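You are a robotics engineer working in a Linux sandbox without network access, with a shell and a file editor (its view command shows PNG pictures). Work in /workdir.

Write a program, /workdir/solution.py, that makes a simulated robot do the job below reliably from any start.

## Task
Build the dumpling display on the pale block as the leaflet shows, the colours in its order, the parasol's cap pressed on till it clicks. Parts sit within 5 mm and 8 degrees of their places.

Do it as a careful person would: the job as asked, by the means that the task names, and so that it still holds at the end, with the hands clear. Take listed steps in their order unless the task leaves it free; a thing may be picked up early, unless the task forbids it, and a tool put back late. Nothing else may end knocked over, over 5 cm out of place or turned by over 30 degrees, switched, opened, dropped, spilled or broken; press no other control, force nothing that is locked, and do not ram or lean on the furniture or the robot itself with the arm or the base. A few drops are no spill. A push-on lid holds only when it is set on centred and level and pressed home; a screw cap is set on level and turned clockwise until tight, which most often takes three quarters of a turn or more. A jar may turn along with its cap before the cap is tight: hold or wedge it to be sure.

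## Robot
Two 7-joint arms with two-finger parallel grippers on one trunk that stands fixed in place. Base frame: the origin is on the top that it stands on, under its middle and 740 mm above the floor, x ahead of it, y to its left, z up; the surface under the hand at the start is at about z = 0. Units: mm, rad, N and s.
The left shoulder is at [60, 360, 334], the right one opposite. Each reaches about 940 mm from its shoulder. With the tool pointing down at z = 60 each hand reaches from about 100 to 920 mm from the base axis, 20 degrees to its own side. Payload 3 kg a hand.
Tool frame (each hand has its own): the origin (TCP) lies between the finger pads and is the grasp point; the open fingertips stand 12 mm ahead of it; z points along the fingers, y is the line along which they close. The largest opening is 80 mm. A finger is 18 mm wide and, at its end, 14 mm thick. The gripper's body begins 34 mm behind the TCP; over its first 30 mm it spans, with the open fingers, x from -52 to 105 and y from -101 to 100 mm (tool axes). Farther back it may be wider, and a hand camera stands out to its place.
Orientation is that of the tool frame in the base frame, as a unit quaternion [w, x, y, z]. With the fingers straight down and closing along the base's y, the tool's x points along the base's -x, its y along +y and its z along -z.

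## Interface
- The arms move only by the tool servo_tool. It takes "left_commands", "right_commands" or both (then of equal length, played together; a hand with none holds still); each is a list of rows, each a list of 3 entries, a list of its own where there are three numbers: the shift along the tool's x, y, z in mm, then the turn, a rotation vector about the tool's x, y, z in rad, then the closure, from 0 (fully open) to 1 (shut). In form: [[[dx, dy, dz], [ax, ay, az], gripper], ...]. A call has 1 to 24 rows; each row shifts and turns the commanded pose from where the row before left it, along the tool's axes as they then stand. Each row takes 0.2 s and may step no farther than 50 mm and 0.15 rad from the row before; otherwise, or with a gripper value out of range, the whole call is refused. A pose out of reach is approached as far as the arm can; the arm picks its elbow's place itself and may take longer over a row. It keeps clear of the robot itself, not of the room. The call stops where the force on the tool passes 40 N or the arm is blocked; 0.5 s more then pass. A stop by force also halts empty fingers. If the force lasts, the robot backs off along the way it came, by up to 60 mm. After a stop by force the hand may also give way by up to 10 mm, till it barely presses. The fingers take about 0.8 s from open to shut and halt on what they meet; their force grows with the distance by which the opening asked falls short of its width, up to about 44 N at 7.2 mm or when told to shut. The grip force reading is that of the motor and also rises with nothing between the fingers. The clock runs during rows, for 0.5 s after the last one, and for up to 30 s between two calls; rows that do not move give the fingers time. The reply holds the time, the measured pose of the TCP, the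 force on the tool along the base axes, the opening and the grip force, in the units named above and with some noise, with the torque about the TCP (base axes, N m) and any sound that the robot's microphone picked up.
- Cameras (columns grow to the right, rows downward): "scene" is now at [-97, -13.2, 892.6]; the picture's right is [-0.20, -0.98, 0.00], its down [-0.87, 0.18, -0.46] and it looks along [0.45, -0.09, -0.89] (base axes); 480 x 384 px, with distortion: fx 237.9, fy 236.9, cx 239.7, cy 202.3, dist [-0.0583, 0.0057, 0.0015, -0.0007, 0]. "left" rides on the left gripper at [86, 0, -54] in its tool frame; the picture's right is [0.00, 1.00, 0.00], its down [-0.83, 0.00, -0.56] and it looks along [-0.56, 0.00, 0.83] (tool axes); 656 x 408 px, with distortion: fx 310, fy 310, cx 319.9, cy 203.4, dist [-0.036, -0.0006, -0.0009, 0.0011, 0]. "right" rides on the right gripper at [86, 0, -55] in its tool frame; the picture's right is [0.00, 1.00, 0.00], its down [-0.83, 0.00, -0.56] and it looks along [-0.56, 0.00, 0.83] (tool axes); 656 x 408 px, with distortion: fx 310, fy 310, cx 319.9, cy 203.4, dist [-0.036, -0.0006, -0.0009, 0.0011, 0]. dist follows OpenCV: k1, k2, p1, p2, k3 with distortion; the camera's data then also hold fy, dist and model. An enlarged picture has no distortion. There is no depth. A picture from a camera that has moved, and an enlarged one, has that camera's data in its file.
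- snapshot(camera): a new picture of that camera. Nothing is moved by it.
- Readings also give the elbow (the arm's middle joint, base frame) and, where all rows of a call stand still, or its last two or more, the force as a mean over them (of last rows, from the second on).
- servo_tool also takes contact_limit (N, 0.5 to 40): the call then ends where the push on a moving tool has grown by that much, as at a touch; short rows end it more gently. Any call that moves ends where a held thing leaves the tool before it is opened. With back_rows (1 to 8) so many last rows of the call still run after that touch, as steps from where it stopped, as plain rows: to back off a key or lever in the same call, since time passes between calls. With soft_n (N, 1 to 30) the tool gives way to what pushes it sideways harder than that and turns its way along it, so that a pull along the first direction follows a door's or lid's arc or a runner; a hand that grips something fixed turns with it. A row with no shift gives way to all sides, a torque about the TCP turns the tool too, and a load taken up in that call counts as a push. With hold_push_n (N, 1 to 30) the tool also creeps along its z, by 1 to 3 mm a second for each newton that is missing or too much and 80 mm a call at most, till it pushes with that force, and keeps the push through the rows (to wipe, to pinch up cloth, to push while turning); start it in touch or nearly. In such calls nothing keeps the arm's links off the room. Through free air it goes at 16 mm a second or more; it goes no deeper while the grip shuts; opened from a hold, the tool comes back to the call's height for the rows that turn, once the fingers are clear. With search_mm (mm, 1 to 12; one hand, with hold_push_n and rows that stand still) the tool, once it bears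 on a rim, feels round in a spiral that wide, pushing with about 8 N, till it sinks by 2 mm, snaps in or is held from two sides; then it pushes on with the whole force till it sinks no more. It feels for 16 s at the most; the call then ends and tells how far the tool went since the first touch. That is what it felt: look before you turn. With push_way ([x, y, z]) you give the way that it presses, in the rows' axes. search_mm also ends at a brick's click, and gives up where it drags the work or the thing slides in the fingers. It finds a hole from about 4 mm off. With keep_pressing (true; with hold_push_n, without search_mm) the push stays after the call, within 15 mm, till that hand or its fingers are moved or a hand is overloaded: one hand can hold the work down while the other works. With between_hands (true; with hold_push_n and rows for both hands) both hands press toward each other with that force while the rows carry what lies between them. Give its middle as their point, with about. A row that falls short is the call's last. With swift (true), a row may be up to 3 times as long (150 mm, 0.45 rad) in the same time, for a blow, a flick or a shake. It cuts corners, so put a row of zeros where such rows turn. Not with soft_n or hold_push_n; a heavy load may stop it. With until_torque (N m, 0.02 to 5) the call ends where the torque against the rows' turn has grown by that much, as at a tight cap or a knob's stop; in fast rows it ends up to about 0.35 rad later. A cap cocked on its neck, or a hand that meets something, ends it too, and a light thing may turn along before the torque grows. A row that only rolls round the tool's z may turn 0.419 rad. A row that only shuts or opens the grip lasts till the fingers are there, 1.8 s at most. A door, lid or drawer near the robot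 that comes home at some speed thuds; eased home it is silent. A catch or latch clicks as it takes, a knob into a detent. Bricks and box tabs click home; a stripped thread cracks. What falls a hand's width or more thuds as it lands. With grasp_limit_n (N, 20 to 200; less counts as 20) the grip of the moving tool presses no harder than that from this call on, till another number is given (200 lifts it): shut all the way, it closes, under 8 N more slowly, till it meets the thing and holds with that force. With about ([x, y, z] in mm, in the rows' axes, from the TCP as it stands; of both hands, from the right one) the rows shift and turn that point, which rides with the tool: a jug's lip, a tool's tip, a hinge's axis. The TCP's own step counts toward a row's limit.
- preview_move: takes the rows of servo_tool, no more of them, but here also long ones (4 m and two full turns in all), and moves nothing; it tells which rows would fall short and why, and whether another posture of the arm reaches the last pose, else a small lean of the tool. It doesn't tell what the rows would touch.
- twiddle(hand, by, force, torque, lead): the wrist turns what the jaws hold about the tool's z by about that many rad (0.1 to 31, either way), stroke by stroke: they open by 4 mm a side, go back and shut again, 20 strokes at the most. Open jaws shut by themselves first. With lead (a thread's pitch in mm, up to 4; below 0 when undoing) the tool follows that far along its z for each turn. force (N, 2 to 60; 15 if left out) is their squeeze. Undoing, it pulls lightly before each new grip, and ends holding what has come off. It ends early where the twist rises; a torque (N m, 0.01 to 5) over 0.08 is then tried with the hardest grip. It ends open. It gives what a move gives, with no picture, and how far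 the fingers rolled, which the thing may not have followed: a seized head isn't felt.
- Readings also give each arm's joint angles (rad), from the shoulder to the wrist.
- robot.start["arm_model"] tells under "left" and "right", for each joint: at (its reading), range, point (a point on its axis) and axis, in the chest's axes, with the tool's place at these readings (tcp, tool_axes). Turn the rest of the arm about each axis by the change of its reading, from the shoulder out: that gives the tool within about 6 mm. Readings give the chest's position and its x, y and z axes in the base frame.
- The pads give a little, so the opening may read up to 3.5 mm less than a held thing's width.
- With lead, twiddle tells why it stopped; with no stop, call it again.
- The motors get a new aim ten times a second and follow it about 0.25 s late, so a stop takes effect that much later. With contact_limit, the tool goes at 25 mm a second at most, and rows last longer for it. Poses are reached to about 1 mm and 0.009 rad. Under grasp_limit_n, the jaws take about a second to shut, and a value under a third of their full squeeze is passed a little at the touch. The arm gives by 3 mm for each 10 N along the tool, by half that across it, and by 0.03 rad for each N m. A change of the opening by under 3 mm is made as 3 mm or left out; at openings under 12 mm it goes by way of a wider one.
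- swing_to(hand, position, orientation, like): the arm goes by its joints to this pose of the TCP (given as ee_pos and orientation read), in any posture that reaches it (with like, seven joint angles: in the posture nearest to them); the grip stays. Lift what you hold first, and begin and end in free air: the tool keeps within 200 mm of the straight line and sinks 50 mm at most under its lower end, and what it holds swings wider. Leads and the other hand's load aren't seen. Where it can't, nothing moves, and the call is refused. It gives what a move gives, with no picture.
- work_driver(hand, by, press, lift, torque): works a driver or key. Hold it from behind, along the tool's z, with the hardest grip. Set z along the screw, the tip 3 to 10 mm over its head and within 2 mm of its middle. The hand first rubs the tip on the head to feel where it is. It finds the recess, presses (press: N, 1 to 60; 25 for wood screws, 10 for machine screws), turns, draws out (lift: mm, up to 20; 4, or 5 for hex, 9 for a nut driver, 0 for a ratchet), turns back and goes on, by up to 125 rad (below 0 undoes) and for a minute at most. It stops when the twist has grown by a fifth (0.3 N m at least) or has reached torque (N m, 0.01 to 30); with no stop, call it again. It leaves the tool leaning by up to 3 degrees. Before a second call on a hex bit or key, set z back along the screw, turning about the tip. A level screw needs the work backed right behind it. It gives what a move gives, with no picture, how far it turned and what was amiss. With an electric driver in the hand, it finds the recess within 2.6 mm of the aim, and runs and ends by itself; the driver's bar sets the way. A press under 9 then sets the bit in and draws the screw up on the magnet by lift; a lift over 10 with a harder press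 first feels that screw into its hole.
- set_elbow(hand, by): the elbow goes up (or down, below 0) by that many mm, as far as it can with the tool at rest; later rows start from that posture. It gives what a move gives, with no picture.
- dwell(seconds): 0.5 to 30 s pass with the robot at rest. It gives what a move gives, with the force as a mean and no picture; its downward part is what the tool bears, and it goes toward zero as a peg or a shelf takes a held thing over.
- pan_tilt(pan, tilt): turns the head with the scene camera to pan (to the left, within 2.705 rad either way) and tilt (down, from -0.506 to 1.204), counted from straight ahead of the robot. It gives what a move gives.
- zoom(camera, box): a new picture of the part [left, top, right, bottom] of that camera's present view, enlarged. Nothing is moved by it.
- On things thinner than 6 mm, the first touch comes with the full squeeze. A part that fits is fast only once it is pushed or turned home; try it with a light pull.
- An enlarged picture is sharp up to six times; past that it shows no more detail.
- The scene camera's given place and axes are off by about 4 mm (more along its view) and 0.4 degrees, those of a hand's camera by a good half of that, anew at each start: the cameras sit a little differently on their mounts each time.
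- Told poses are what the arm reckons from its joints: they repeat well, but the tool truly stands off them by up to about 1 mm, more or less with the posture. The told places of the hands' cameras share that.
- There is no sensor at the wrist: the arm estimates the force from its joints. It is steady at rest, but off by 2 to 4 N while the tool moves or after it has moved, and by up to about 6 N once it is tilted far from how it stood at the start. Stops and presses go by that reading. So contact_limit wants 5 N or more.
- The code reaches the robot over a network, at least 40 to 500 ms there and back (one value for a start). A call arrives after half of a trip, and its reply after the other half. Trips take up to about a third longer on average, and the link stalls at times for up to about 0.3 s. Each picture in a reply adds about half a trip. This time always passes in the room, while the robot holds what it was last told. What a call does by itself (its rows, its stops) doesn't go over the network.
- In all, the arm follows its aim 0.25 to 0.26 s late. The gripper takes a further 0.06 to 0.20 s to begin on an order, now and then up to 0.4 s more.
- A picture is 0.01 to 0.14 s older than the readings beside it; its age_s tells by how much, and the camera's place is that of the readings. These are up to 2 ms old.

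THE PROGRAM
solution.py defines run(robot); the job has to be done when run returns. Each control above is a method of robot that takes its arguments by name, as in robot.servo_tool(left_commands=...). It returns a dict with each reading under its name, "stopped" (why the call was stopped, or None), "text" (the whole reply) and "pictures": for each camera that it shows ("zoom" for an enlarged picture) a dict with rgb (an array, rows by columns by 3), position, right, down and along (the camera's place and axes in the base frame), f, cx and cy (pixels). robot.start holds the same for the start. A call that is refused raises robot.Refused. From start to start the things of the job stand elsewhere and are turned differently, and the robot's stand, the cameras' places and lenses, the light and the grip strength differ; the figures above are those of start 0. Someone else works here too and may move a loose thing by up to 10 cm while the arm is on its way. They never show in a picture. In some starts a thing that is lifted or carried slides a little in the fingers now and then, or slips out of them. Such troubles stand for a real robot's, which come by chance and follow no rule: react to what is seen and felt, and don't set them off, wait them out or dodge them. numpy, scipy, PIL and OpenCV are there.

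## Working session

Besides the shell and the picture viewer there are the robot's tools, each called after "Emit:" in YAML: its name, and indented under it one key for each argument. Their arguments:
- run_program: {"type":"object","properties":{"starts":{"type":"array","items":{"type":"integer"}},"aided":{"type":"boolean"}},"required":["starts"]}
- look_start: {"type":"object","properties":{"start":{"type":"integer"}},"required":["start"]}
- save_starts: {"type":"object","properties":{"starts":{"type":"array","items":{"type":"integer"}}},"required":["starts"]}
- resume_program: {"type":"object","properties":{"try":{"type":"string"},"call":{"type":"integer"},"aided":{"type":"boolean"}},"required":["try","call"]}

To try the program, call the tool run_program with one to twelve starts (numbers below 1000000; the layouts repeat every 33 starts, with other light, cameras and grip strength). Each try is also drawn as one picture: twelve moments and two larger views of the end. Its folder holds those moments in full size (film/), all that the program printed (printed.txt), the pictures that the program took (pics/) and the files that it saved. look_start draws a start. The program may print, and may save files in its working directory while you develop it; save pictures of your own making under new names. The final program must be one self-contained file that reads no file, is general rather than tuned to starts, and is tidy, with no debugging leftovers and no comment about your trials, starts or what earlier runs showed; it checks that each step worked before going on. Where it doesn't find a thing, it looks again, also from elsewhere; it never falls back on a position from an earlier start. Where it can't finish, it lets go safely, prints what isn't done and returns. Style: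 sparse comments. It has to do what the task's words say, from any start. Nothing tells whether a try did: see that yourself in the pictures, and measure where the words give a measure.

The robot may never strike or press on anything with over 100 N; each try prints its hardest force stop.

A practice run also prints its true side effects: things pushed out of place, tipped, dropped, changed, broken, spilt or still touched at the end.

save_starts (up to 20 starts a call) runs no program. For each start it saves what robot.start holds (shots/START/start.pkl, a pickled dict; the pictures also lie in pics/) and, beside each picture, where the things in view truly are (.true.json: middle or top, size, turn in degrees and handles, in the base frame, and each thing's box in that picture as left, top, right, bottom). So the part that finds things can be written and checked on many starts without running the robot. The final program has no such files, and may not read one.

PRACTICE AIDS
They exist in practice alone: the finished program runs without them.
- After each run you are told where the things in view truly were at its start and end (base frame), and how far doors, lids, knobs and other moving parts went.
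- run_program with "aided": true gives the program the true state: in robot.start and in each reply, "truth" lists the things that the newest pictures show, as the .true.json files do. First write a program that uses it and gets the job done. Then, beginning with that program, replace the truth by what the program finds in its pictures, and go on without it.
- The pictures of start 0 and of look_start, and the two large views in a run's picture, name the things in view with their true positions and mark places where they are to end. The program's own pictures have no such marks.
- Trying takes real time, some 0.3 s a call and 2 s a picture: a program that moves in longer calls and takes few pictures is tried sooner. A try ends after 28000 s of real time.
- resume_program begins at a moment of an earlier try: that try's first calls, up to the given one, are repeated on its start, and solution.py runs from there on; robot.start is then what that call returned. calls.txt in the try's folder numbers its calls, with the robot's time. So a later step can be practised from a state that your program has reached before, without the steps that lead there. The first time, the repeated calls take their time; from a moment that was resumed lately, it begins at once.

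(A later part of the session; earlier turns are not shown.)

```bash
cd /workdir; cat dev/src/g_job.py
```

```text
# ---------------------------------------------------------------- the job

HOVER = 55
LET_GO = 108
SURE = .42
EASY = 11
LOOKOUTS = [(400, 340, 600, -24), (380, 190, 520, -28), (360, 400, 480, -10)]


def room(back, side, floor=0):
    """The table, the walls ahead and to the right, and the robot's mast and feet."""
    return [box(HERE, 4000, 4000, -100, floor), box(shift(back + 192), 400, 4000, 0, 2000),
            box(shift(0, -side - 192), 4000, 400, 0, 2000), box(shift(-30), 200, 130, 0, 1000),
            drum(shift(60, 360), 80, 0, 140), drum(shift(60, -360), 80, 0, 140)]


class Thing:
    """Its seat is its pose on its base, or on the table if it has none; without a seat it is held or lost."""

    def __init__(self, name, shape):
        self.name, self.shape = name, shape
        self.base = self.seat = None

    @property
    def pose(self):
        return self.base.pose @ self.seat if self.base else self.seat

    @pose.setter
    def pose(self, T):
        self.seat = inv(self.base.pose) @ T if self.base else T

    def hulls(self):
        return [apply(self.pose, corners) for corners in ([PAGE] if self.shape is LEAFLET else self.shape.corners)]


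class Part(Thing):
    """A thing that belongs in the display, at its home: a base and a seat on it."""

    def __init__(self, kind, home, slot=None):
        super().__init__(kind.name, kind.shape)
        self.kind, self.home, self.slot = kind, home, slot
        self.base, self.seat = slot or (None, None)
        self.done = False
        self.failed = []


class Job:
    def __init__(self, robot):
        self.robot = robot
        self.arms = [Arm(robot, side) for side in ("left", "right")]
        self.lenses = {arm: View(robot.start["pictures"][arm.side]) for arm in self.arms}
        self.room = room(580, 535, floor=268)  # the least there is, until the walls are seen
        self.walls = None
        self.fixtures = [Thing(name, shape) for name, shape in FIXTURES.items()]
        self.block, self.leaflet, self.tray, self.rack = self.fixtures
        sticks = [Part(STICKS, (self.block, seat), (self.rack, slot)) for seat, slot in zip(STICK_SLOTS, RACK_STICKS)]
        dumplings = [Part(DUMPLINGS[colour], (stick, shift(z=SHOULDER + DUMPLING.length * row)))
                     for row, colours in enumerate(ROWS) for stick, colour in zip(sticks, colours)]
        sign = Part(SIGNS, (self.block, SIGN_SLOT), (self.rack, RACK_SIGN))
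        self.pole = Part(POLES, (self.block, POLE_HOLE), (self.rack, RACK_POLE))
        self.canopy = Part(CANOPIES, (self.pole, shift(z=COLLAR - HUB_FOOT)))
        self.cap = Part(CAPS, (self.pole, shift(z=CAP_SEAT)))
        self.parts = [*sticks, *dumplings, sign, self.pole, self.canopy, self.cap]

    # ---- what stands where

    def things(self):
        return [thing for thing in self.fixtures + self.parts
                if thing.seat is not None and (thing.base is None or thing.base.seat is not None)]

    def riders(self, base):
        return [part for part in self.parts if part.base is base]

    def solids(self, but=()):
        return self.room + [(thing.pose @ T, half) for thing in self.things() if thing not in but
                            for T, half in thing.shape.solids]

    def other(self, arm):
        return self.arms[1 - self.arms.index(arm)]

    def ground(self, step):
        """Places where a loose part may rest: on the table, or on the tray, the block or the rack."""
        places = table_grid(step).reshape(-1, 3)
        places = places[(places[:, 0] < self.walls[0]) & (places[:, 1] > -self.walls[1])]
        for thing, height in (self.tray, TRAY_FLOOR), (self.block, DECK), (self.rack, DECK):
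            places[(np.abs(apply(inv(thing.pose), places)) < thing.shape.corners[0].max(0))[:, :2].all(1), 2] = height
        return places

    # ---- looking

    def look(self, arm, points=None):
        """A picture from a hand camera, enlarged so as to just hold the points."""
        if points is None:
            return View(self.robot.snapshot(camera=arm.side)["pictures"][arm.side], arm)
        lens = self.lenses[arm]
        lens.told = arm.pose @ CAMERA
        lens.place(arm.mount)
        pixels = np.clip(lens.project(points), 0, lens.size)
        half = lens.size * np.clip(((np.ptp(pixels, axis=0) + 36) / lens.size).max(), 1 / 6, 1) / 2
        middle = np.clip((pixels.min(0) + pixels.max(0)) / 2, half, lens.size - half)
        frame = np.r_[middle - half, middle + half].round().astype(int).tolist()
        return View(self.robot.zoom(camera=arm.side, box=frame)["pictures"]["zoom"], arm)

    def screens(self, view, things):
        """Hulls of the parts that may stand between the camera and these things."""
        def distance(thing):
            return norm(np.vstack(thing.hulls()) - view.eye, axis=1).min()

        arm, reach = view.arm, min(map(distance, things))
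        held = [apply(view.tool @ arm.in_hand, hull) for hull in arm.held.shape.corners] if arm.held else []
        return held + [hull for part in self.things() if part in self.parts and part not in things
                       and (things[0] in self.fixtures or distance(part) < reach) and part is not things[0].base
                       for hull in part.hulls()]

    def fit(self, view, thing, about=None, slack=1):
        """Where a view shows a thing that should be near its pose, and how surely: just SURE if it is out of sight."""
        T, figure, things, floor = thing.pose, thing.shape, [thing], -np.inf
        if thing in self.fixtures:
            frame, spread = pose(about), (3, 3, .2, 0, 0, .012)
        elif thing.base in self.fixtures:
            things += self.riders(thing)
            figure = group(*[(member.shape, inv(T) @ member.pose) for member in things])
            frame, spread, floor = T @ shift(z=11), (1.2, 1.2, .3, .02, .02, .02), DECK
        elif thing.base:
            frame, spread = T, (2, 2, 1.5, .02, .02, 0)
        else:
            yaw = 0 if T[2, 2] > .9 else min(.15, 4 / figure.length)
            frame, spread = pose(apply(T, Z * figure.length / 2)), (4, 4, .3, 0, 0, yaw)
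        spread = np.multiply(spread, (slack, slack, 1, 1, 1, 1))
        behind = self.screens(view, things)
        if not in_sight(view, figure, T, behind, floor):
            return T, SURE
        return locate(view, figure, T, spread, frame, behind, floor)

    def refit(self, view, thing, about=None):
        T, support = self.fit(view, thing, about)
        if support < SURE:
            raise Trouble(f"the {thing.name} is not where it was")
        thing.pose = T

    def refit_held(self, view):
        """Measures how the part lies in the fingers; it may have slid."""
        arm = view.arm
        if not in_sight(view, arm.held.shape, view.tool @ arm.in_hand):
            return
        snug, slid = (locate(view, arm.held.shape, view.tool @ arm.in_hand, spread, view.tool)
                      for spread in ((1.2, .7, 1, .006, .012, .015), (4, .8, 5, .008, .12, .04)))
        T, support = slid if slid[1] > snug[1] + .05 else snug
        if support > SURE:
            arm.in_hand = inv(view.tool) @ T

    def overview(self, lookout):
        for arm in self.arms:
            arm.open(0)
            self.park(arm, lookout)
        views = [View(self.robot.snapshot(camera="scene")["pictures"]["scene"]), *map(self.look, self.arms)]
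        for view in views[1:]:
            if view.arm.table_tint is None:
                view.arm.table_tint = table_tint(view)
        return views

    def find_fixtures(self, views):
        for k, thing in enumerate(self.fixtures):
            riders = [(part.shape, part.seat) for part in self.riders(thing) if thing is self.rack]
            others = [(other.shape, other.pose) for other in self.fixtures[:k] if other.seat is not None]
            T = find_fixture(views, thing.name, group((thing.shape, HERE), *riders), others)
            if T is not None and not (thing is self.block and thing.seat is not None and near(T, thing.pose, 8, 2)):
                thing.pose = T
        if any(thing.seat is None for thing in self.fixtures):
            return False
        if not self.walls:
            behind, foot = self.leaflet.hulls(), self.leaflet.pose[0, 3]
            back = find_wall(views[1:], X, foot + np.arange(80, 260, 4), np.arange(-520, 520, 10), behind)
            side = find_wall(views[1:], -Y, np.arange(480, 800, 4), np.arange(150, 600, 10), behind)
            self.walls, self.room = (back, side), room(back, side)
        return True

    def find_seated(self, part):
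        """Looks for a part at its home and in its slot of the rack."""
        for part.base, part.seat in filter(None, (part.home, part.slot)):
            for arm in self.arms if part.base.seat is not None else ():
                view = self.look(arm, np.vstack(part.hulls()))
                if self.fit(view, part, slack=2)[1] > SURE + .05 and (part.slot or has_tint(view, part.kind, part.pose)):
                    return
        part.base = part.seat = None

    def find_loose(self, views, parts):
        """Scans the table for parts of one kind, and takes a close look at each likely spot."""
        kind, ground = parts[0].kind, self.ground(2.5)
        behind = [hull for thing in self.things() if thing.base or thing is self.leaflet for hull in thing.hulls()]
        spots = [(merit, poses, view.arm) for view in views for merit, poses in scan(view, kind, ground, behind)]
        middle, parts = Z * kind.shape.length / 2, list(parts)
        for _, poses, arm in sorted(spots, key=lambda found: -found[0])[:len(parts) + 6]:
            taken = [apply(part.pose, Z * part.shape.length / 2) for part in self.things() if part in self.parts]
            if not parts or norm(np.subtract(taken, apply(poses[0], middle)), axis=1).min() < 18:
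                continue
            view = self.look(arm, apply(np.array(poses), np.vstack(kind.shape.corners)).reshape(-1, 3))
            fits = []
            for parts[0].seat in poses:
                T, support = self.fit(view, parts[0], slack=.6)
                fits.append((support + .04 * (T[2, 2] > .9 and kind is not CAPS), T))
            support, T = max(fits, key=lambda fit: fit[0])
            parts[0].seat = None
            if support > SURE + .05 and has_tint(view, kind, T):
                parts.pop(0).seat = T

    def survey(self, needed):
        """Finds the fixtures and all loose parts anew, from other lookouts too while a needed part is missing."""
        for part in self.parts:
            if part.base is None:
                part.seat = None
        for lookout in LOOKOUTS:
            views = self.overview(lookout)
            self.find_fixtures(views)
            for part in needed:
                if part.seat is None and (part.slot or part.failed):
                    self.find_seated(part)
            missing = [part for part in self.parts if part.seat is None]
            for kind in dict.fromkeys(part.kind for part in missing):
                self.find_loose(views[1:], [part for part in missing if part.kind is kind])
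            if all(part.seat is not None for part in needed):
                break

    def get_bearings(self):
        for arm in self.arms:
            arm.slide(shift(z=400 - arm.pose[2, 3]) @ arm.pose)
        if not any(self.find_fixtures(self.overview(lookout)) for lookout in LOOKOUTS):
            raise Trouble("block, leaflet, tray and rack are not all in sight")
        views = []
        for arm, side in zip(self.arms, (-1, 1)):
            self.park(self.other(arm))
            arm.open(80)
            for sector in 110, 25, -60:
                goals = np.array([[pose(apply(self.block.pose, (x, 0, DECK))) @ spin(Y, tilt)
                                   @ tool_pose(Z * 125, side * (sector + turn))]
                                  for x in (-60, 0, 60) for turn in (0, -18, 18) for tilt in (0, 12, 24)])
                with contextlib.suppress(Trouble):
                    self.go(arm, goals, 80)
                    views.append(self.look(arm))
        self.block.pose = calibrate(views, self.block.pose)
        self.survey([part for part in self.parts if not part.slot])

    # ---- moving

    def go(self, arm, routes, opening, mates=()):
        """Takes the hand to the outer end of the best of these routes, and tells which that is."""
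        solids, other = self.solids(), self.other(arm)
        rough = tightness(routes, opening, solids, self.solids(mates))
        cost, postures = rate(arm, routes, rough, solids, other.outline(other.q))
        for best in np.argsort(cost)[:min(5, np.isfinite(cost).sum())]:
            way = find_way(arm, postures[best], arm.hand(), solids, other.outline(other.q))
            if way and all(map(arm.swing, way[:-1])) and arm.swing(way[-1], routes[best, -1]):
                return best
        raise Trouble(f"no room for the {arm.side} hand")

    def park(self, arm, lookout=LOOKOUTS[0]):
        x, y, z, lean = lookout
        goal = tool_pose((x, y * np.sign(arm.shoulder[1]), z), 0, lean)
        if not near(arm.pose, goal, 6, 3):
            self.go(arm, goal[None, None], arm.width)
        if arm.parked is None:
            arm.parked = arm.outline(arm.q)

    def taking(self, part, T, tool):
        """Routes to a part at the pose T, one for each of its turns, and what the fingers may touch."""
        return pose(np.outer([0, .5, 1], Z * HOVER)) @ (T @ part.kind.turns @ tool)[:, None], [part]

    def entry(self, part, base, seat):
        """Where the part is let go, and how far above that it is clear of its base."""
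        T = base.pose @ seat if base else seat
        if part.shape is DUMPLING and base:
            T = base.pose @ shift(z=max(seat[2, 3] + 3, LET_GO))
        return T, base.shape.length - (inv(base.pose) @ T)[2, 3] if base else 0

    def giving(self, part, base, seat, tool):
        """Routes to a seat, one for each turn of the part, and what the fingers may touch."""
        T, depth = self.entry(part, base, seat)
        goals = T @ part.kind.turns @ tool
        routes = pose(np.outer([0, .5, 1], Z * (depth + 26))) @ goals[:, None]
        if part.kind.peek and base:
            routes = np.concatenate([routes, routes[:, -1:] @ shift(-part.kind.peek)], 1)
        return routes, [part]

    def choose(self, part, T, base, seat):
        """The cost, arm and grasp of the best way to bring a part from the pose T to a seat."""
        best = np.inf, None, None
        solids = self.solids([part])
        own = [(T @ piece, half) for piece, half in part.shape.solids]
        arms = sorted(self.arms, key=lambda arm: norm(spot(T) - arm.shoulder))
        options = [(grasp.bias + 3 * k + sum(1.5 + 3 * (g is grasp) for a, g in part.failed if a is arm), arm, grasp)
                   for k, arm in enumerate(arms) for grasp in part.kind.grasps]
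        for cost, arm, grasp in sorted(options, key=lambda option: option[0]):
            if cost > best[0] - 2:
                break
            legs = []
            for (routes, mates), around in ((self.taking(part, T, grasp.tool), solids + own),
                                            (self.giving(part, base, seat, grasp.tool), solids)):
                if cost < best[0] - 2:
                    legs.append((routes, tightness(routes, grasp.opening, around, self.solids(mates)), around))
                    cost += legs[-1][1].min()
            for routes, rough, around in legs:
                cost += np.inf if cost >= best[0] - .5 else (
                    rate(arm, routes, rough - rough.min(), around, self.other(arm).parked)[0].min())
            if cost < best[0]:
                best = cost, arm, grasp
        return best

    # ---- handling parts

    def check_hold(self, arm):
        if arm.width < arm.grasp.width / 2:
            part, arm.held = arm.held, None
            raise Trouble(f"the {part.name} slipped out")

    def take(self, arm, part, grasp):
        arm.open(grasp.opening)
        for _ in range(3):
            planned = part.pose
            routes, mates = self.taking(part, planned, grasp.tool)
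            turn = part.kind.turns[self.go(arm, routes, grasp.opening, mates)]
            around = spot(planned) + rectangle(130, 130, 22) if part.base else apply(planned, Z * 10) + ring(22, 0)
            view = self.look(arm, np.vstack([*part.hulls(), around]))
            if part.base:
                with contextlib.suppress(Trouble):
                    self.refit(view, part.base, spot(planned))
            self.refit(view, part)
            if part.shape is DUMPLING and is_other_colour(view, part.kind, part.pose):
                raise Trouble(f"this is no {part.name}")
            if near(planned @ turn @ grasp.tool, part.pose @ turn @ grasp.tool, 7, 8):
                break
        goal = part.pose @ turn @ grasp.tool
        arm.slide(shift(z=HOVER - 12) @ goal, goal, step=7, contact_limit=9)
        if arm.pose[2, 3] < goal[2, 3] + 3:
            arm.open(0)
        if not -3 < arm.width - grasp.width < 1.5:
            arm.open(grasp.opening)
            arm.slide(shift(z=HOVER) @ goal)
            raise Trouble(f"the fingers did not get the {part.name}")
        arm.held, arm.grasp, arm.in_hand = part, grasp, inv(arm.pose) @ part.pose @ turn
        part.base = part.seat = None
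        arm.slide(*[shift(z=height) @ arm.pose for height in (6, 14, 28, HOVER)])
        self.check_hold(arm)

    def aim(self, arm, base, seat):
        """Hovers over a seat and measures; gives the tool's pose for letting go and the way up from there."""
        part = arm.held
        for _ in range(3):
            routes, mates = self.giving(part, base, seat, inv(arm.in_hand))
            self.check_hold(arm)
            best = self.go(arm, routes, arm.grasp.opening, mates)
            self.check_hold(arm)
            T, depth = self.entry(part, base, seat)
            around = np.vstack(base.hulls()) if base in self.parts else spot(T) + rectangle(120, 120, depth)
            view = self.look(arm, np.vstack([apply(arm.pose @ arm.in_hand, np.vstack(part.shape.corners)), around]))
            self.refit_held(view)
            if base:
                self.refit(view, base, spot(T))
            T, depth = self.entry(part, base, seat)
            goal = T @ part.kind.turns[best] @ inv(arm.in_hand)
            if near(goal, routes[best, 0], 8, 5):
                break
        return goal, T[:3, 2] if base else Z, depth

    def give(self, arm, base, seat):
        part = arm.held
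        for attempt in range(7):
            goal, up, depth = self.aim(arm, base, seat)
            turn = 2.4 * attempt
            goal = shift(*np.array([np.cos(turn), np.sin(turn)]) * .3 * max(0, attempt - 1)) @ goal
            arm.sounds.clear()
            arm.settle(pose(up * (depth + 6)) @ goal, spot(arm.in_hand), .8 if part.shape is DUMPLING else .3)
            self.check_hold(arm)
            seated = not (part.shape is DUMPLING and base)
            arm.slide(pose(up * -3 * seated) @ goal, step=3 if seated else 5, contact_limit=8)
            self.check_hold(arm)
            if (spot(arm.pose) - spot(goal)) @ up < max(depth / 3, 4):
                break
            arm.slide(pose(up * (depth + 26)) @ goal)
        else:
            raise Trouble(f"the {part.name} does not go in")
        clicked = part is not self.cap or not base or self.press(arm, up)
        arm.open(arm.grasp.opening)
        arm.held, part.base, part.seat = None, base, seat
        arm.slide(pose(up * max(depth + 26, HOVER)) @ goal)
        if not clicked:
            raise Trouble("the cap did not click")

    def press(self, arm, up):
        for force in 20, 32:
            arm.slide(pose(up * -16) @ arm.pose, step=1.5, contact_limit=force)
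            if arm.sounds:
                return True
        return False

    def confirm(self, arm, part):
        wanted = part.pose
        view = self.look(arm, np.vstack([*part.hulls(), spot(wanted) + ring(20, 0)]))
        T, support = self.fit(view, part)
        if support < SURE or norm(spot(T) - spot(wanted)) > 5 or angle(T[:3, 2], wanted[:3, 2]) > 6:
            raise Trouble(f"the {part.name} is not seen in its place")
        if part.base in self.fixtures:
            part.pose = T

    def move(self, part, base, seat):
        _, arm, grasp = self.choose(part, part.pose, base, seat)
        if not arm:
            raise Trouble(f"there is no way to bring the {part.name} to its place")
        origin = part.base, part.seat
        try:
            self.park(self.other(arm))
            self.take(arm, part, grasp)
            self.give(arm, base, seat)
            self.confirm(arm, part)
        except Trouble:
            part.failed.append((arm, grasp))
            if arm.held:
                self.put_back(arm, *origin)
            part.base = part.seat = None
            raise

    def put_back(self, arm, base, seat):
        with contextlib.suppress(Trouble):
            self.give(arm, base, seat)
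        if arm.held:
            self.set_down(arm)

    def free_places(self):
        """Places on the bare table, the roomiest first."""
        places = self.ground(40)
        places = places[(places[:, 0] > 180) & (np.abs(places[:, 1]) < 480)]
        space = sum(clearance(np.c_[places + Z * 20, np.full(len(places), radius)][:, None], self.solids()[1:])
                    for radius in (30, 60, 90))
        return places[np.argsort(norm(places - [350, 0, 0], axis=1) / 20 - space)]

    def set_down(self, arm):
        part, held = arm.held, arm.pose @ arm.in_hand
        held[:3, 3] = 0
        lowest = min(apply(held, np.vstack(part.shape.corners))[:, 2].min(),
                     carry(held @ inv(arm.in_hand), hand_spheres(arm.width))[:, 2].min() - 10)
        for place in self.free_places()[:12]:
            if arm.held:
                with contextlib.suppress(Trouble):
                    self.give(arm, None, pose(place - Z * lowest) @ held)

    @contextlib.contextmanager
    def supposing(self, parts):
        """For planning: as if these parts were at home."""
        before = [(part.base, part.seat) for part in parts]
        for part in parts:
            part.base, part.seat = part.home
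        yield
        for part, place in zip(parts, before):
            part.base, part.seat = place

    def restage(self, part):
        """Lays a part elsewhere if that is easier than bringing it home from where it lies, when its turn comes."""
        earlier = [other for other in self.parts[:self.parts.index(part)] if not other.done]
        with self.supposing(earlier):
            limit = min(self.choose(part, part.pose, *part.home)[0] - 3, 28)
        if limit < EASY or self.choose(part, part.pose, None, part.pose)[0] > 2 * limit:
            return
        rests = [rest for rest in part.kind.rests if abs(rest[2, 2] - part.pose[2, 2]) < .5]
        places = self.free_places()
        for place in places[peaks(np.arange(len(places), 0, -1), places, 90, 5)]:
            stages = [pose(place) @ rest for rest in rests[::1 + len(rests) // 13]]
            with self.supposing(earlier):
                costs = [self.choose(part, stage, *part.home)[0] for stage in stages]
            for i in np.argsort(costs)[:4]:
                if costs[i] < EASY and self.choose(part, part.pose, None, stages[i])[0] < limit:
                    return self.move(part, None, stages[i])

    def look_ahead(self):
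        """Moves canopy and cap while there is still room to get at them."""
        for part in self.canopy, self.cap:
            if part.base is None and part.seat is not None:
                try:
                    self.restage(part)
                except Trouble as trouble:
                    print(f"{part.name}: {trouble}")

    def install(self, part):
        for _ in range(6):
            try:
                if part.seat is None:
                    self.survey([part])
                if part.seat is None:
                    break
                if part.base is not part.home[0]:
                    if part.base is None:
                        self.restage(part)
                    self.move(part, *part.home)
                part.done = True
                return
            except Trouble as trouble:
                print(f"{part.name}: {trouble}")
        raise Trouble(f"the {part.name} could not be " + ("found" if part.seat is None else "put in its place"))

    def leave(self):
        for arm in self.arms:
            with contextlib.suppress(Trouble):
                if arm.held:
                    self.set_down(arm)
                self.park(arm)


def run(robot):
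    job = Job(robot)
    try:
        job.get_bearings()
        for _, parts in itertools.groupby(job.parts, lambda part: part.shape):
            job.look_ahead()
            for part in parts:
                job.install(part)
    except (Trouble, robot.Refused) as trouble:
        print(f"Stopped: {trouble}. Not done:", ", ".join(part.name for part in job.parts if not part.done))
    job.leave()
```

```bash
cd /workdir; cat dev/src/c_arm.py dev/src/d_plan.py
```

```text
# ---------------------------------------------------------------- arms

HAND = np.vstack([
    balls((-21, -101, -52), (21, 101, -34), 9), balls((-24, -103, -100), (24, 103, -50), 24),
    balls((-52, -18, -88), (-32, 18, -50), 10), balls((-28, -103, -152), (28, 103, -96), 28),
    [[88, 0, -56, 21], [64, 0, -70, 11], [48, 0, -77, 11], [32, 0, -85, 11]],
    [[0, 0, -122, 46], [0, 0, -160, 46]]])
FINGER = np.array([[-2.5, 7, 5, 7], [2.5, 7, 5, 7], [-2.5, 8, -4, 7.5], [2.5, 8, -4, 7.5],
                   [0, 13, -15, 9.5], [0, 17, -27, 10.5]])


def hand_spheres(opening):
    finger = FINGER + [0, opening / 2, 0, 0]
    return np.vstack([HAND, finger, finger * [1, -1, 1, 1]])


class Arm:
    """One arm: its model, its readings and its moves."""

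    def __init__(self, robot, side):
        self.robot, self.side = robot, side
        model = robot.start["arm_model"][side]
        chest = pose(robot.start["chest position"])
        chest[:3, :3] = np.transpose(robot.start["chest axes"])
        self.home = np.array(model["at"])
        self.low, self.high = np.transpose(model["range"])
        self.low[5] = 0  # bent back, the hand comes too near the forearm
        self.points = apply(chest, model["point"])
        self.axes = unit(np.array(model["axis"]) @ chest[:3, :3].T)
        self.skews = np.cross(np.eye(3), self.axes[:, None])
        self.tool = chest @ pose(model["tcp"], Rotation.from_matrix(np.transpose(model["tool_axes"])).as_rotvec())
        self.shoulder = self.points[1]
        self.bodies = self.link_spheres()
        self.mount = np.zeros(6)
        self.closure = 0.0
        self.held = self.grasp = self.in_hand = self.parked = self.table_tint = None
        self.sounds = []
        self.read(robot.start)

    def link_spheres(self):
        p, a = self.points, self.axes
        forearm = a[4] * ((p[4] - p[3]) @ a[4])
        across = [-1, 0, 1]
        spheres = {
            0: [[*(p[1] - Z * down), 60] for down in (60, 110, 160)] + [[*(p[1] + a[1] * 68 * s), 60] for s in across],
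            2: [[*(p[1] + (p[2] - p[1]) * s), 62] for s in (.3, .5, .7, .85)]
            + [[*(p[3] + a[3] * 55 * s), 60] for s in across],
            4: [[*(p[4] - forearm * s), 60] for s in (.85, .7, .55, .4)]
            + [[*(p[4] - forearm * s + a[5] * 70 * t), 56] for s in (0, .2) for t in across],
            5: [[*(p[6] + unit(p[6] - spot(self.tool)) * up), 48] for up in (75, 105, 140)]}
        return {link: np.array(rows) for link, rows in spheres.items()}

    def links(self, q):
        turn = (q - self.home)[..., None, None]
        R = np.eye(3) + np.sin(turn) * self.skews + (1 - np.cos(turn)) * (self.skews @ self.skews)
        T = np.zeros(q.shape + (4, 4))
        T[..., :3, :3] = R
        T[..., :3, 3] = self.points - (R @ self.points[..., None])[..., 0]
        T[..., 3, 3] = 1
        for j in range(1, 7):
            T[..., j, :, :] = T[..., j - 1, :, :] @ T[..., j, :, :]
        return T

    def tcp(self, q):
        return self.links(q)[..., 6, :, :] @ self.tool

    def spheres(self, q, links=(0, 2, 4, 5)):
        T = self.links(q)
        return np.concatenate([carry(T[..., j, :, :], self.bodies[j]) for j in links], -2)

    def solve(self, goals, q, steps):
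        """Least joint motion from the postures q to the goals; also tells which got there."""
        for _ in range(steps):
            T = self.links(q)
            tool = T[:, 6] @ self.tool
            axes = (T[..., :3, :3] @ self.axes[..., None])[..., 0]
            points = (T[..., :3, :3] @ self.points[..., None])[..., 0] + spot(T)
            J = np.concatenate([np.cross(axes, spot(tool)[:, None] - points) / 300, axes], -1)
            error = np.hstack([(spot(goals) - spot(tool)) / 300, rotvec_of(goals @ inv(tool))])
            step = (J @ np.linalg.solve(J.transpose(0, 2, 1) @ J + 1e-3 * np.eye(6), error[..., None]))[..., 0]
            q = np.clip(q + step / np.maximum(1, 2 * np.abs(step).max(1, keepdims=True)), self.low, self.high)
        return q, norm(error, axis=1) < 3e-3

    def slack(self, q):
        return np.minimum(q - self.low, self.high - q).min(-1)

    def seeds(self, goals):
        """Postures to solve from: elbow up or swung to a side, wrist turned various ways."""
        wrist = spot(goals) - 200 * goals[:, :3, 2] - self.shoulder
        bearing = np.arctan2(wrist[:, 1], wrist[:, 0]) * np.sign(self.axes[0, 2])
        styles = [[0, 0, 0, 2.2, 0, 1, roll] for roll in (-2.4, -.8, .8)]
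        styles += [[s * .6, .3, -s * .6, 2.2, s * t, 1.2, roll] for s in (-1, 1) for t in (-1, 1) for roll in (-2, .4)]
        return np.array(styles) + bearing[:, None, None] * np.eye(7)[0]

    def read(self, reply):
        w, x, y, z = reply[self.side + "_orientation"]
        self.pose = pose(reply[self.side + "_ee_pos"], Rotation.from_quat([x, y, z, w]).as_rotvec())
        self.q = np.array(reply[self.side + "_joint angles"])
        self.width = reply[self.side + "_gripper_width"]
        if "heard" in reply:
            self.sounds.append(reply["heard"])
        return reply

    def servo(self, rows, **options):
        rows = [[list(map(float, step)), list(map(float, turn)), self.closure] for step, turn in rows]
        return self.read(self.robot.servo_tool(**{self.side + "_commands": rows}, **options))

    def slide(self, *goals, step=45, **options):
        """Goes straight through the goals; tells whether it was stopped on the way."""
        path = [self.pose]
        for goal in goals:
            way = inv(path[-1]) @ goal
            count = int(max(norm(spot(way)) / step, norm(rotvec_of(way)) / .13)) + 1
            path += list(blend(path[-1], goal, np.arange(1, count + 1) / count))
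        steps = inv(path[:-1]) @ np.array(path[1:])
        rows = list(zip(spot(steps), rotvec_of(steps)))
        return any(self.servo(rows[i:i + 24], **options)["stopped"] for i in range(0, len(rows), 24))

    def settle(self, goal, point, within):
        """Brings a point of the tool frame over where the goal has it, always from one side, as the joints stick."""
        aim = goal
        for _ in range(4):
            aside = unit(np.cross(Z, spot(goal) - self.shoulder)) * 3 + Z * 6
            self.slide(pose(aside) @ aim, aim, step=20)
            miss = (apply(goal, point) - apply(self.pose, point)) * [1, 1, 0]
            if norm(miss) < within:
                break
            aim = pose(miss) @ self.pose

    def open(self, width):
        closure = float(np.clip(1 - width / 80, 0, 1))
        if closure != self.closure:
            self.closure = closure
            self.servo([(np.zeros(3), np.zeros(3))])

    def hand(self, opening=None):
        """Spheres, in the tool frame, for the hand and what it holds."""
        load = carry(self.in_hand, self.held.shape.spheres) if self.held else np.zeros((0, 4))
        return np.vstack([hand_spheres(self.width if opening is None else opening), load])

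    def outline(self, q):
        return np.vstack([self.spheres(q), carry(self.tcp(q), hand_spheres(60))])

    def swing_call(self, q, goal):
        x, y, z, w = Rotation.from_matrix(goal[:3, :3]).as_quat().tolist()
        return self.read(self.robot.swing_to(hand=self.side, position=spot(goal).tolist(),
                                             orientation=[w, x, y, z], like=q.tolist()))

    def swing(self, q, goal=None):
        """Goes by the joints to the posture q, in two halves if need be; tells whether the robot allowed it."""
        goal, origin = self.tcp(q) if goal is None else goal, (self.q, self.pose)
        try:
            stopped = self.swing_call(q, goal)["stopped"]
        except self.robot.Refused:
            return np.abs(q - self.q).max() > 1.2 and self.swing((self.q + q) / 2) and self.swing(q, goal)
        if stopped:
            with contextlib.suppress(self.robot.Refused):
                self.swing_call(*origin)
            raise Trouble(f"the {self.side} arm was stopped on its way")
        return True
# ---------------------------------------------------------------- planning

def crowding(gap):
    return 12 * (1 - np.clip(gap, 0, ROOMY) / ROOMY) ** 6 + np.where(gap > 0, 0, np.inf)


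def robot_clearance(arm, q, hand, solids, other):
    """Gaps at the postures q: of the arm to the room, and of arm and hand to the robot."""
    links = arm.spheres(q, (2, 4, 5))
    outer = np.concatenate([arm.spheres(q, (4, 5)), carry(arm.tcp(q), hand)], 1)
    own = arm.spheres(q, (0,))
    to_own = norm(outer[:, :, None, :3] - own[:, None, :, :3], axis=-1) - outer[:, :, None, 3] - own[:, None, :, 3]
    moving = np.concatenate([links, outer], 1)
    to_other = cdist(moving[..., :3].reshape(-1, 3), other[:, :3]) - other[:, 3]
    to_other = to_other.min(1).reshape(moving.shape[:2]) - moving[..., 3]
    return clearance(links, solids), np.minimum(to_own.min((1, 2)) - 10, to_other.min(1) - 18)


def tightness(routes, opening, solids, beside_fingers):
    """How crowded the hand is along each route of tool poses."""
    body, fingers = np.split(hand_spheres(opening), [len(HAND)])
    return (crowding(clearance(carry(routes, body), solids).min(1))
            + crowding(2.5 * clearance(carry(routes, fingers), beside_fingers).min(1)) / 2)


def rate(arm, routes, rough, solids, other):
    """Cost of each straight route of the tool, and the posture for its outer end.

    A route lists tool poses from the work outward. Only those with a low rough cost are solved for.
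    """
    cost = np.full(len(routes), np.inf)
    postures = np.zeros((len(routes), 7))
    order = [i for i in np.argsort(rough) if np.isfinite(rough[i])]
    for batch in (order[i:i + 60] for i in range(0, len(order), 60)):
        if rough[batch[0]] > cost.min() + 2:
            break
        seeds = arm.seeds(routes[batch, 0])
        owner = np.repeat(batch, seeds.shape[1])
        q = seeds.reshape(-1, 7)
        worst = np.zeros(len(q))
        for k in range(routes.shape[1]):
            before = q
            q, reached = arm.solve(routes[owner, k], q, 6 if k else 16)
            keep = reached & (arm.slack(q) > .09) & (q[:, 3] > .8) & ((k == 0) | (norm(q - before, axis=1) < .7))
            q, owner, worst = q[keep], owner[keep], worst[keep]
            if not len(q):
                break
            strain = 4 * np.maximum(0, 1 - arm.slack(q) / .3) ** 2 + 3 * np.maximum(0, 1.3 - q[:, 3])
            to_room, to_robot = robot_clearance(arm, q, HAND, solids, other)
            strain += 8 * np.maximum(0, 1 - to_robot / 42) + crowding(to_robot)
            worst = np.maximum(worst, crowding(to_room) + strain)
        total = rough[owner] + worst + .3 * np.abs(q - arm.q).max(1) + .5 * np.abs(q[:, 2]) + .2 * np.abs(q[:, 4])
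        for i in np.argsort(-total):
            cost[owner[i]], postures[owner[i]] = total[i], q[i]
    return cost, postures


def least_gap(arm, q, hand, solids, other):
    return np.min([clearance(carry(arm.tcp(q), hand), solids), *robot_clearance(arm, q, hand, solids, other)], 0)


def swing_is_clear(arm, a, b, hand, solids, other):
    """Whether all keeps 20 mm away on the way from the posture a to b, less only near a tight end."""
    q = np.linspace(a, b, int(np.abs(b - a).sum() * 25) + 3)
    path, gap = spot(arm.tcp(q)), least_gap(arm, q, hand, solids, other)
    run = np.r_[0, np.cumsum(norm(np.diff(path, axis=0), axis=1))]
    need = np.minimum(20, np.minimum(gap[0] + .08 * run, max(gap[-1], 2) + .08 * (run[-1] - run)) - 1)
    bulge = norm(path - np.linspace(path[0], path[-1], len(q)), axis=1).max()
    return (gap >= need).all() and bulge < 170 and path[:, 2].min() > min(path[0, 2], path[-1, 2]) - 40


def find_way(arm, goal, hand, solids, other):
    """Postures to swing through, so as to reach the posture goal without touching anything; none if it can't be."""
    ends = np.array([arm.q, goal])
    stops = []
    for up, inward in itertools.product((50, 110, 190, 280), (0, 1)):
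        poses = shift(z=up) @ arm.tcp(ends)
        poses[:, :2, 3] += inward * unit([340, 0] - poses[:, :2, 3]) * up / 2
        q, reached = arm.solve(poses, ends, 12)
        stops += list(q[reached])
    for share, height, reach in itertools.product((.25, .5, .75), (320, 450, 580), (270, 360, 450)):
        q = (ends[0] + share * (ends[1] - ends[0]))[None]
        middle = arm.tcp(q)
        middle[0, :3, 3] = arm.shoulder * [1, 1, 0] + unit((spot(middle[0]) - arm.shoulder) * [1, 1, 0]) * reach + Z * height
        q, reached = arm.solve(middle, q, 12)
        stops += list(q[reached])
    stops = np.array([*stops, goal])
    nodes = np.vstack([ends, stops[(arm.slack(stops) > .06) & (least_gap(arm, stops, hand, solids, other) > 22)]])
    places = spot(arm.tcp(nodes))
    length = cdist(nodes, nodes, "chebyshev") + cdist(places, places) / 1000 + .4
    clear = set()
    while True:
        _, previous = dijkstra(np.where(np.isfinite(length), length, 0), indices=0, return_predecessors=True)
        if previous[1] < 0:
            return []
        way = [1]
        while way[0]:
            way.insert(0, previous[way[0]])
        for leg in zip(way, way[1:]):
            if leg not in clear and not swing_is_clear(arm, *nodes[list(leg)], hand, solids, other):
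                length[leg] = np.inf
                break
            clear.add(leg)
        else:
            return list(nodes[way[1:]])
```

```bash
cd /workdir; cat dev/src/e_vision.py dev/src/f_find.py
```

```text
# ---------------------------------------------------------------- vision

CAMERA = shift(86, 0, -54.5) @ spin(Y, -34.2) @ spin(Z, 90)
FINGER_PIECES = [np.array(list(itertools.product((-9.5, 9.5), (0, 15), (-8, 11)))),
                 np.array([(x, y, z) for x in (-11.5, 11.5) for y, z in ((7, -8), (17, -8), (14, -27), (28, -27))]),
                 np.array(list(itertools.product((-12, 12), (0, 28), (-36, -26))))]


class View:
    """A picture with its camera, and the fingers that stand in it."""

    def __init__(self, picture, arm=None):
        self.rgb = np.ascontiguousarray(picture["rgb"], np.uint8)
        self.size = np.array(self.rgb.shape[1::-1])
        axes = np.transpose([picture["right"], picture["down"], picture["along"]])
        self.told = pose(picture["position"], Rotation.from_matrix(axes).as_rotvec())
        self.focal = np.array([picture["f"], picture.get("fy", picture["f"])], float)
        self.middle = np.array([picture["cx"], picture["cy"]], float)
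        self.lens = np.array(picture.get("dist", np.zeros(5)), float)
        self.image = cv2.GaussianBlur(self.rgb.astype(np.float32), (0, 0), .7)
        self.logs = np.log(self.image + 6)
        self.slopes = {}
        self.grain = max(.06, float(np.median(np.sqrt(self.tensor(0)[..., [0, 2]].sum(2)))))
        self.arm, self.fingers = arm, []
        if arm:
            self.tool = arm.pose
            self.fingers = [apply(arm.pose, (piece + Y * arm.width / 2) * [1, side, 1])
                            for piece in FINGER_PIECES for side in (1, -1)]
        self.place(arm.mount if arm else np.zeros(6))

    def place(self, mount):
        self.camera = self.told @ pose(mount[:3], mount[3:])
        self.eye = spot(self.camera)

    def project(self, points):
        v = (np.asarray(points, float) - self.eye) @ self.camera[:3, :3]
        depth = np.maximum(v[..., 2], 1)
        x, y = v[..., 0] / depth, v[..., 1] / depth
        r = np.minimum(x * x + y * y, 2.5)
        k1, k2, p1, p2, k3 = self.lens
        gain = 1 + r * (k1 + r * (k2 + r * k3))
        bent = [x * gain + 2 * p1 * x * y + p2 * (r + 2 * x * x), y * gain + p1 * (r + 2 * y * y) + 2 * p2 * x * y]
        return np.clip(np.stack(bent, -1) * self.focal + self.middle, -2e4, 2e4)

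    def sample(self, image, uv):
        flat = np.resize(uv.astype(np.float32), (uv.size // 2000 + 1, 1000, 2))
        values = cv2.remap(image, flat, None, cv2.INTER_LINEAR, borderMode=cv2.BORDER_REPLICATE)
        return values.reshape(-1, *image.shape[2:])[:uv.size // 2].reshape(uv.shape[:-1] + image.shape[2:])

    def hull(self, points):
        return cv2.convexHull(self.project(points).astype(np.float32), returnPoints=False)[:, 0]

    def open_parts(self, pieces=(), margin=2):
        """A map that is 1 where neither the fingers nor these convex pieces are in the way."""
        free = np.ones(self.rgb.shape[:2], np.uint8)
        for piece in [*self.fingers, *pieces]:
            if ((piece - self.eye) @ self.camera[:3, 2]).min() > 5:
                cv2.fillConvexPoly(free, self.project(piece)[self.hull(piece)].round().astype(np.int32), 0)
        free[[0, -1]] = free[:, [0, -1]] = 0
        return cv2.erode(free, np.ones((2 * margin + 1,) * 2, np.uint8)).astype(np.float32)

    def tensor(self, blur):
        if blur not in self.slopes:
            image = np.sqrt((cv2.GaussianBlur(self.image, (0, 0), blur) if blur else self.image) + 6)
            du, dv = (cv2.Sobel(image, cv2.CV_32F, a, 1 - a) * (1 + blur) / 8 for a in (1, 0))
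            self.slopes[blur] = np.stack([(du * du).sum(2), (du * dv).sum(2), (dv * dv).sum(2)], -1)
        return self.slopes[blur]

    def edginess(self, uv, normals, blur):
        """From 0 to 1: how clearly an edge with these normals runs through these pixels."""
        a, b, c = np.moveaxis(self.sample(self.tensor(blur), uv), -1, 0)
        u, v = normals[..., 0], normals[..., 1]
        across = np.maximum(a * u * u + 2 * b * u * v + c * v * v, 0)
        strength = np.maximum(np.sqrt(across) - np.sqrt(np.maximum(a + c - across, 0)), 0)
        return strength / (strength + 3 * self.grain)

    def edges(self, uv, normals, reach):
        """The offset of the best edge along each normal, and how far it is to be trusted."""
        offsets = np.arange(-reach - 1, reach + 1.1, .5)
        lines = uv[:, None] + normals[:, None] * offsets[:, None]
        along = normals[:, None, ::-1] * [1, -1]
        profile = sum(self.sample(self.image, lines + along * k) for k in (-1.5, 0, 1.5)) / 3
        slope = norm((profile[:, 2:] - profile[:, :-2]) / (2 * np.sqrt(profile.mean(1, keepdims=True) + 6)), axis=2)
        before, here, after = slope[:, :-2], slope[:, 1:-1], slope[:, 2:]
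        offsets = offsets[2:-2]
        merit = here * ((here >= before) & (here > after))
        pick = np.arange(len(uv)), np.argmax(np.sqrt(merit) * np.exp(-.7 * (offsets / reach) ** 2), 1)
        shifted = (before - after)[pick] / np.minimum((before - 2 * here + after)[pick], -1e-6) / 4
        return offsets[pick[1]] + np.clip(shifted, -.5, .5), merit[pick] ** 2 / (merit[pick] ** 2 + (2 * self.grain) ** 2)


class Outline:
    """Points, in a shape's own frame, on those of its edges that a view shows."""

    def __init__(self, view, figure, T, free, floor=-np.inf):
        self.view = view
        eye = apply(inv(T), view.eye)
        loops = [hull[view.hull(apply(T, hull))] for hull in figure.hulls]
        loops += [mark for mark, facing in figure.marks if unit(eye - mark.mean(0)) @ facing > .15]
        rows = [np.zeros((0, 7))]
        for k, loop in enumerate(loops):
            uv, sides = view.project(apply(T, loop)), np.roll(loop, -1, 0) - loop
            run = np.r_[0, np.cumsum(np.minimum(norm(np.roll(uv, -1, 0) - uv, axis=1), 900))]
            side, share = np.divmod(np.interp(np.arange(1.5, run[-1], max(3, run[-1] / 200)), run, np.arange(len(run))), 1)
            side = side.astype(int)
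            rows.append(np.c_[loop[side] + sides[side] * share[:, None], unit(sides[side]), np.full(len(side), k)])
        rows = np.vstack(rows)
        places = apply(T, rows[:, :3])
        rows = rows[(view.sample(free, view.project(places)) > .5) & (places[:, 2] > floor)]
        rows = rows[~figure.hides(rows[:, :3], eye)]
        self.points, self.outer = rows[:, :3], rows[:, 6] < len(figure.hulls)
        self.pixels = self.seen_at(T)
        self.normals = unit(view.project(apply(T, self.points + .05 * rows[:, 3:6])) - self.pixels)[:, ::-1] * [1, -1]
        sort = (np.arctan2(*self.normals.T) / np.pi * 4).round().astype(int) % 8 + 8 * rows[:, 6].astype(int)
        self.weights = np.bincount(sort, minlength=1)[sort] ** -.5

    def seen_at(self, T):
        return self.view.project(apply(T, self.points))

    def slide(self, T):
        return ((self.seen_at(T) - self.pixels) * self.normals).sum(-1)


def in_sight(view, figure, T, behind=(), floor=-np.inf):
    return len(Outline(view, figure, T, view.open_parts(behind), floor).points) > 55


def robust_step(slopes, offsets, trust, so_far, reach):
    """Least squares in units of the prior's spread, paying ever less heed to stray edges."""
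    step = np.zeros(slopes.shape[1])
    for scale in np.geomspace(reach, max(.6, reach / 4), 5):
        weighted = slopes.T * trust / (1 + ((offsets - slopes @ step) / scale) ** 2) ** 2
        step = np.linalg.solve(weighted @ slopes + np.eye(len(step)), weighted @ offsets - so_far)
    return step


def locate(view, figure, guess, spread, frame=None, behind=(), floor=-np.inf):
    """Fits a figure to the edges in a view; gives its pose and the share of its outline that was found.

    spread: how far the guess may be off (shift, then turn in rad) along the axes of frame.
    """
    frame = guess if frame is None else frame
    spread, local = np.array(spread, float), inv(frame) @ guess
    free = view.open_parts(behind)

    def moved(x):
        return frame @ pose(x[..., :3] * spread[:3], x[..., 3:6] * spread[3:]) @ local

    def refine(x):
        x = np.r_[x, 0]
        for reach in (3, 2, 1.5):
            line = Outline(view, figure, moved(x), free, floor)
            if len(line.points) < 8:
                return guess, 0., -1
            offsets, trust = view.edges(line.pixels, line.normals, reach)
            slopes = np.c_[line.slide(moved(x + .01 * np.eye(7)[:6])).T * 100, line.outer * .5]
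            offsets = offsets - slopes[:, 6] * x[6]
            step = robust_step(slopes, offsets, trust, x, reach)
            x = x + step
        support = np.average(trust * np.exp(-.5 * ((offsets - slopes @ step) / .7) ** 2), weights=line.weights)
        return moved(x), support, support - .004 * x @ x

    line = Outline(view, figure, guess, free, floor)
    if len(line.points) < 8:
        return guess, 0.
    some = np.linspace(0, len(line.points) - 1, min(110, len(line.points))).astype(int)
    swing = norm(line.seen_at(moved(np.eye(6))) - line.pixels, axis=2).mean(1) + 1e-6
    rng = np.random.default_rng(0)
    tries = rng.normal(size=(2500, 6)) * 1.3 * (spread > 0)
    for blur in (8, 4, 2, 1, 0):
        if blur > max(2, swing.max() / 4):
            continue
        pixels = view.project(apply(moved(tries), line.points[some]))
        merit = np.average(view.edginess(pixels, line.normals[some], blur), 1, line.weights[some])
        order = np.argsort(.004 * (tries ** 2).sum(1) - merit)[:200]
        apart = cdist(*[pixels[order].reshape(len(order), -1)] * 2) > (1.5 + blur) * np.sqrt(len(some))
        best = [0]
        for i in range(len(order)):
            if len(best) < min(3 + 4 * blur, 11) and apart[i, best].all():
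                best.append(i)
        tries = tries[order[best]]
        if blur:
            scatter = np.minimum(.4, .7 * blur / swing) * (spread > 0)
            tries = np.vstack([tries, (tries + rng.normal(size=(90, 1, 6)) * scatter).reshape(-1, 6)])
    return max((refine(x) for x in tries), key=lambda fit: fit[2])[:2]


def calibrate(views, block):
    """Finds how the hand cameras sit on their mounts, and the block, from several views of it."""
    arms = list(dict.fromkeys(view.arm for view in views))
    spread = np.r_[10, 10, .5, .05, np.tile([3, 3, 3, .005, .005, .005], len(arms))]

    def arrange(x):
        x = x * spread
        for arm, mount in zip(arms, x[4:].reshape(-1, 6)):
            arm.mount = mount
        for view in views:
            view.place(view.arm.mount)
        return block @ pose(x[:3], Z * x[3])

    arrange(np.zeros(len(spread)))
    fits = [locate(view, BLOCK, block, (8, 8, 3, .004, .004, .015)) for view in views]
    fits = [(view, Outline(view, BLOCK, T, view.open_parts())) for view, (T, support) in zip(views, fits) if support > .4]
    if any(sum(view.arm is arm for view, _ in fits) < 2 for arm in arms):
        raise Trouble("the hand cameras do not see the block")
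    x = np.zeros(len(spread))
    for reach in (30, 10, 4, 2, 1.5):
        found = [view.edges(line.pixels, line.normals, 1.5) for view, line in fits]

        def slides(x):
            T = arrange(x)
            return np.concatenate([line.slide(T) for _, line in fits])

        now = slides(x)
        slopes = np.transpose([slides(x + .01 * e) - now for e in np.eye(len(x))]) * 100
        offsets, trust = np.hstack(found)
        x = x + robust_step(slopes, offsets - now, trust * .1, x, reach)
    return arrange(x)


# ---------------------------------------------------------------- finding things

TABLE = (70, 720), (-700, 620)


def table_grid(step, area=TABLE):
    return np.stack(np.meshgrid(*[np.arange(*span, step) for span in area], [0], indexing="ij"), -1)[:, :, 0]


def peaks(merits, places, apart, count):
    """Indices of the places with the best merits, no two of them near each other."""
    merits, best = merits.copy(), []
    while len(best) < count and len(merits) and merits.max() > 0:
        best.append(merits.argmax())
        merits[norm(places - places[best[-1]], axis=1) < apart] = 0
    return best


def contrasts(views, mix, face, places, yaws, gap):
    """For each place and yaw, how much a flat face stands out from its surroundings in a mix of the colours."""
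    sides = np.roll(face, -1, 0) - face
    inward = unit(np.cross(np.cross(sides[0], sides[1]), sides))[:, None]
    border = face[:, None] + sides[:, None] * np.linspace(.1, .9, 6)[:, None]
    probes = np.stack([border + gap * inward, border - gap * inward])
    merits = np.zeros((len(places), len(yaws)))
    for view in views:
        layers = np.dstack([cv2.GaussianBlur(view.logs @ np.float32(mix), (0, 0), gap / 8), view.open_parts()])
        for merit, yaw in zip(merits.T, yaws):
            inner, outer = view.sample(layers, view.project(places[:, None, None] + apply(spin(Z, yaw), probes)[:, None]))
            contrast = (np.tanh(2.5 * (inner - outer)[..., 0]) * (inner * outer)[..., 1]).mean(2)
            merit += contrast.mean(1) + .5 * contrast.min(1)
    return merits


FIXTURE_LOOKS = {
    "block": ((0, 1, 0), rectangle(360, 96, DECK), np.arange(-102, -77, 6)),
    "leaflet": ((-1, 0, 1.6), PAGE, np.arange(-18, 19, 6)),
    "tray": ((-1, 0, 0), rectangle(198, 262, 10), np.arange(-130, -49, 8)),
    "rack": ((-2, 0, 1), rectangle(186, 118, DECK * .6), np.arange(-138, -41, 8))}


def find_fixture(views, name, figure, others):
    """Where a fixture stands in wide views, clear of the others (shape, pose); None if it does not show."""
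    mix, face, yaws = FIXTURE_LOOKS[name]
    places = table_grid(14).reshape(-1, 3)
    for shape, T in others:
        places = places[(np.abs(apply(inv(T), places)) > shape.corners[0].max(0) + 40)[:, :2].any(1)]
    merits = contrasts(views, mix, face, places, yaws, 12)
    fits = []
    for i in peaks(merits.max(1) - max(.4, .6 * merits.max()), places, 60, 4):
        near = places[i] + table_grid(3, [(-15, 16)] * 2).reshape(-1, 3)
        turns = yaws[merits[i].argmax()] + np.arange(-6, 7, 1.5)
        fine = contrasts(views, mix, face, near, turns, 6)
        j, k = np.unravel_index(fine.argmax(), fine.shape)
        for view in views[1:]:
            T, support = locate(view, figure, pose(near[j]) @ spin(Z, turns[k]), (12, 12, 0, 0, 0, .06),
                                floor=FIXTURES[name].length - 3)
            fits.append(((support - .3) * fine.max(), T))
    score, T = max(fits, key=lambda fit: fit[0], default=(0, None))
    return T if score > .05 else None


def find_wall(views, way, distances, spans, behind):
    """How far off a wall stands in this direction, from the dark line at its foot."""
    strip = np.multiply.outer(distances, way)[:, None] + np.multiply.outer(spans, np.abs(np.cross(way, Z)))
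    dips = []
    for view in views:
        shade, free = np.moveaxis(view.sample(np.dstack([view.logs[..., 1], view.open_parts(behind)]),
                                              view.project(strip)), 2, 0)
        dips.append((np.minimum(shade[:-8], shade[8:]) - shade[4:-4]) * free[:-8] * free[8:])
    depth = np.clip(dips, -.1, .3).sum((0, 2))
    return distances[4 + depth.argmax()]


def tints(logs):
    return logs @ np.float32([[1, 0, 0], [-1, -1, 1], [0, 1, 0]])


def table_tint(view):
    return np.median(view.sample(tints(view.logs), view.project(table_grid(10, ((150, 520), (-480, 480))))), (0, 1))


TINT_SPREAD = np.float32([.17, .25, .4])
SHADED_HUES = {"green": (-.38, -.58), "brown": (.33, 0), "white": (-.16, .22), "yellow": (.03, -1.12), "pink": (.3, .37)}


def tint_gap(view, logs, tint):
    return norm((tints(logs) - view.arm.table_tint - np.float32(tint)) / TINT_SPREAD, axis=-1)


def core(shape, points):
    return points * [.55, .55, .8] + Z * shape.length * .1


def colour_of(view, shape, T):
    line = Outline(view, shape, T, view.open_parts())
    points = core(shape, line.points[line.outer]) if line.outer.any() else [Z * shape.length / 2]
    return np.median(view.sample(view.logs, view.project(apply(T, points))), 0)


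def has_tint(view, kind, T):
    """Whether the part at this pose has its kind's tint, and no dumpling of another colour is more like it."""
    logs = colour_of(view, kind.shape, T)
    rivals = [rival for rival in DUMPLINGS.values() if rival.shape is kind.shape]
    return tint_gap(view, logs, kind.tint) <= min([3, *[tint_gap(view, logs, rival.tint) for rival in rivals]])


def is_other_colour(view, kind, T):
    """Whether a dumpling right under the hand, perhaps in its shadow, is clearly not of this kind."""
    hue = (tints(colour_of(view, DUMPLING, T)) - view.arm.table_tint)[:2]
    gaps = {DUMPLINGS[colour]: norm((hue - shaded) / TINT_SPREAD[:2]) for colour, shaded in SHADED_HUES.items()}
    return gaps[kind] > min(gaps.values()) + .9


def scan(view, kind, places, behind):
    """Likely spots of a loose part in a view from above: for each its merit and its likeliest poses."""
    like = np.exp(-.5 * tint_gap(view, view.logs, kind.tint) ** 2) * view.open_parts(behind, 0)
    middle = apply(kind.rests[0], Z * kind.shape.length / 2)
    places = places[view.sample(cv2.dilate(like, np.ones((9, 9))), view.project(places + middle)) > .25]
    merits = np.zeros((len(places), len(kind.rests)))
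    for merit, rest in zip(merits.T, kind.rests):
        line = Outline(view, kind.shape, pose(view.eye * [1, 1, 0]) @ rest, np.ones_like(like))
        some = np.flatnonzero(line.outer)[::max(1, line.outer.sum() // 20)]
        rim, inside = (view.project(places[:, None] + apply(rest, points))
                       for points in (line.points[some], core(kind.shape, line.points[some])))
        merit += view.edginess(rim, line.normals[some], 0).mean(1) ** 2 * view.sample(like, inside).mean(1)
    best = peaks(merits.max(1) - .015, places, max(22, kind.shape.length / 2), 8)
    return [(merits[i].max(), [pose(places[i]) @ kind.rests[j] for j in np.argsort(-merits[i])[:13]]) for i in best]
```

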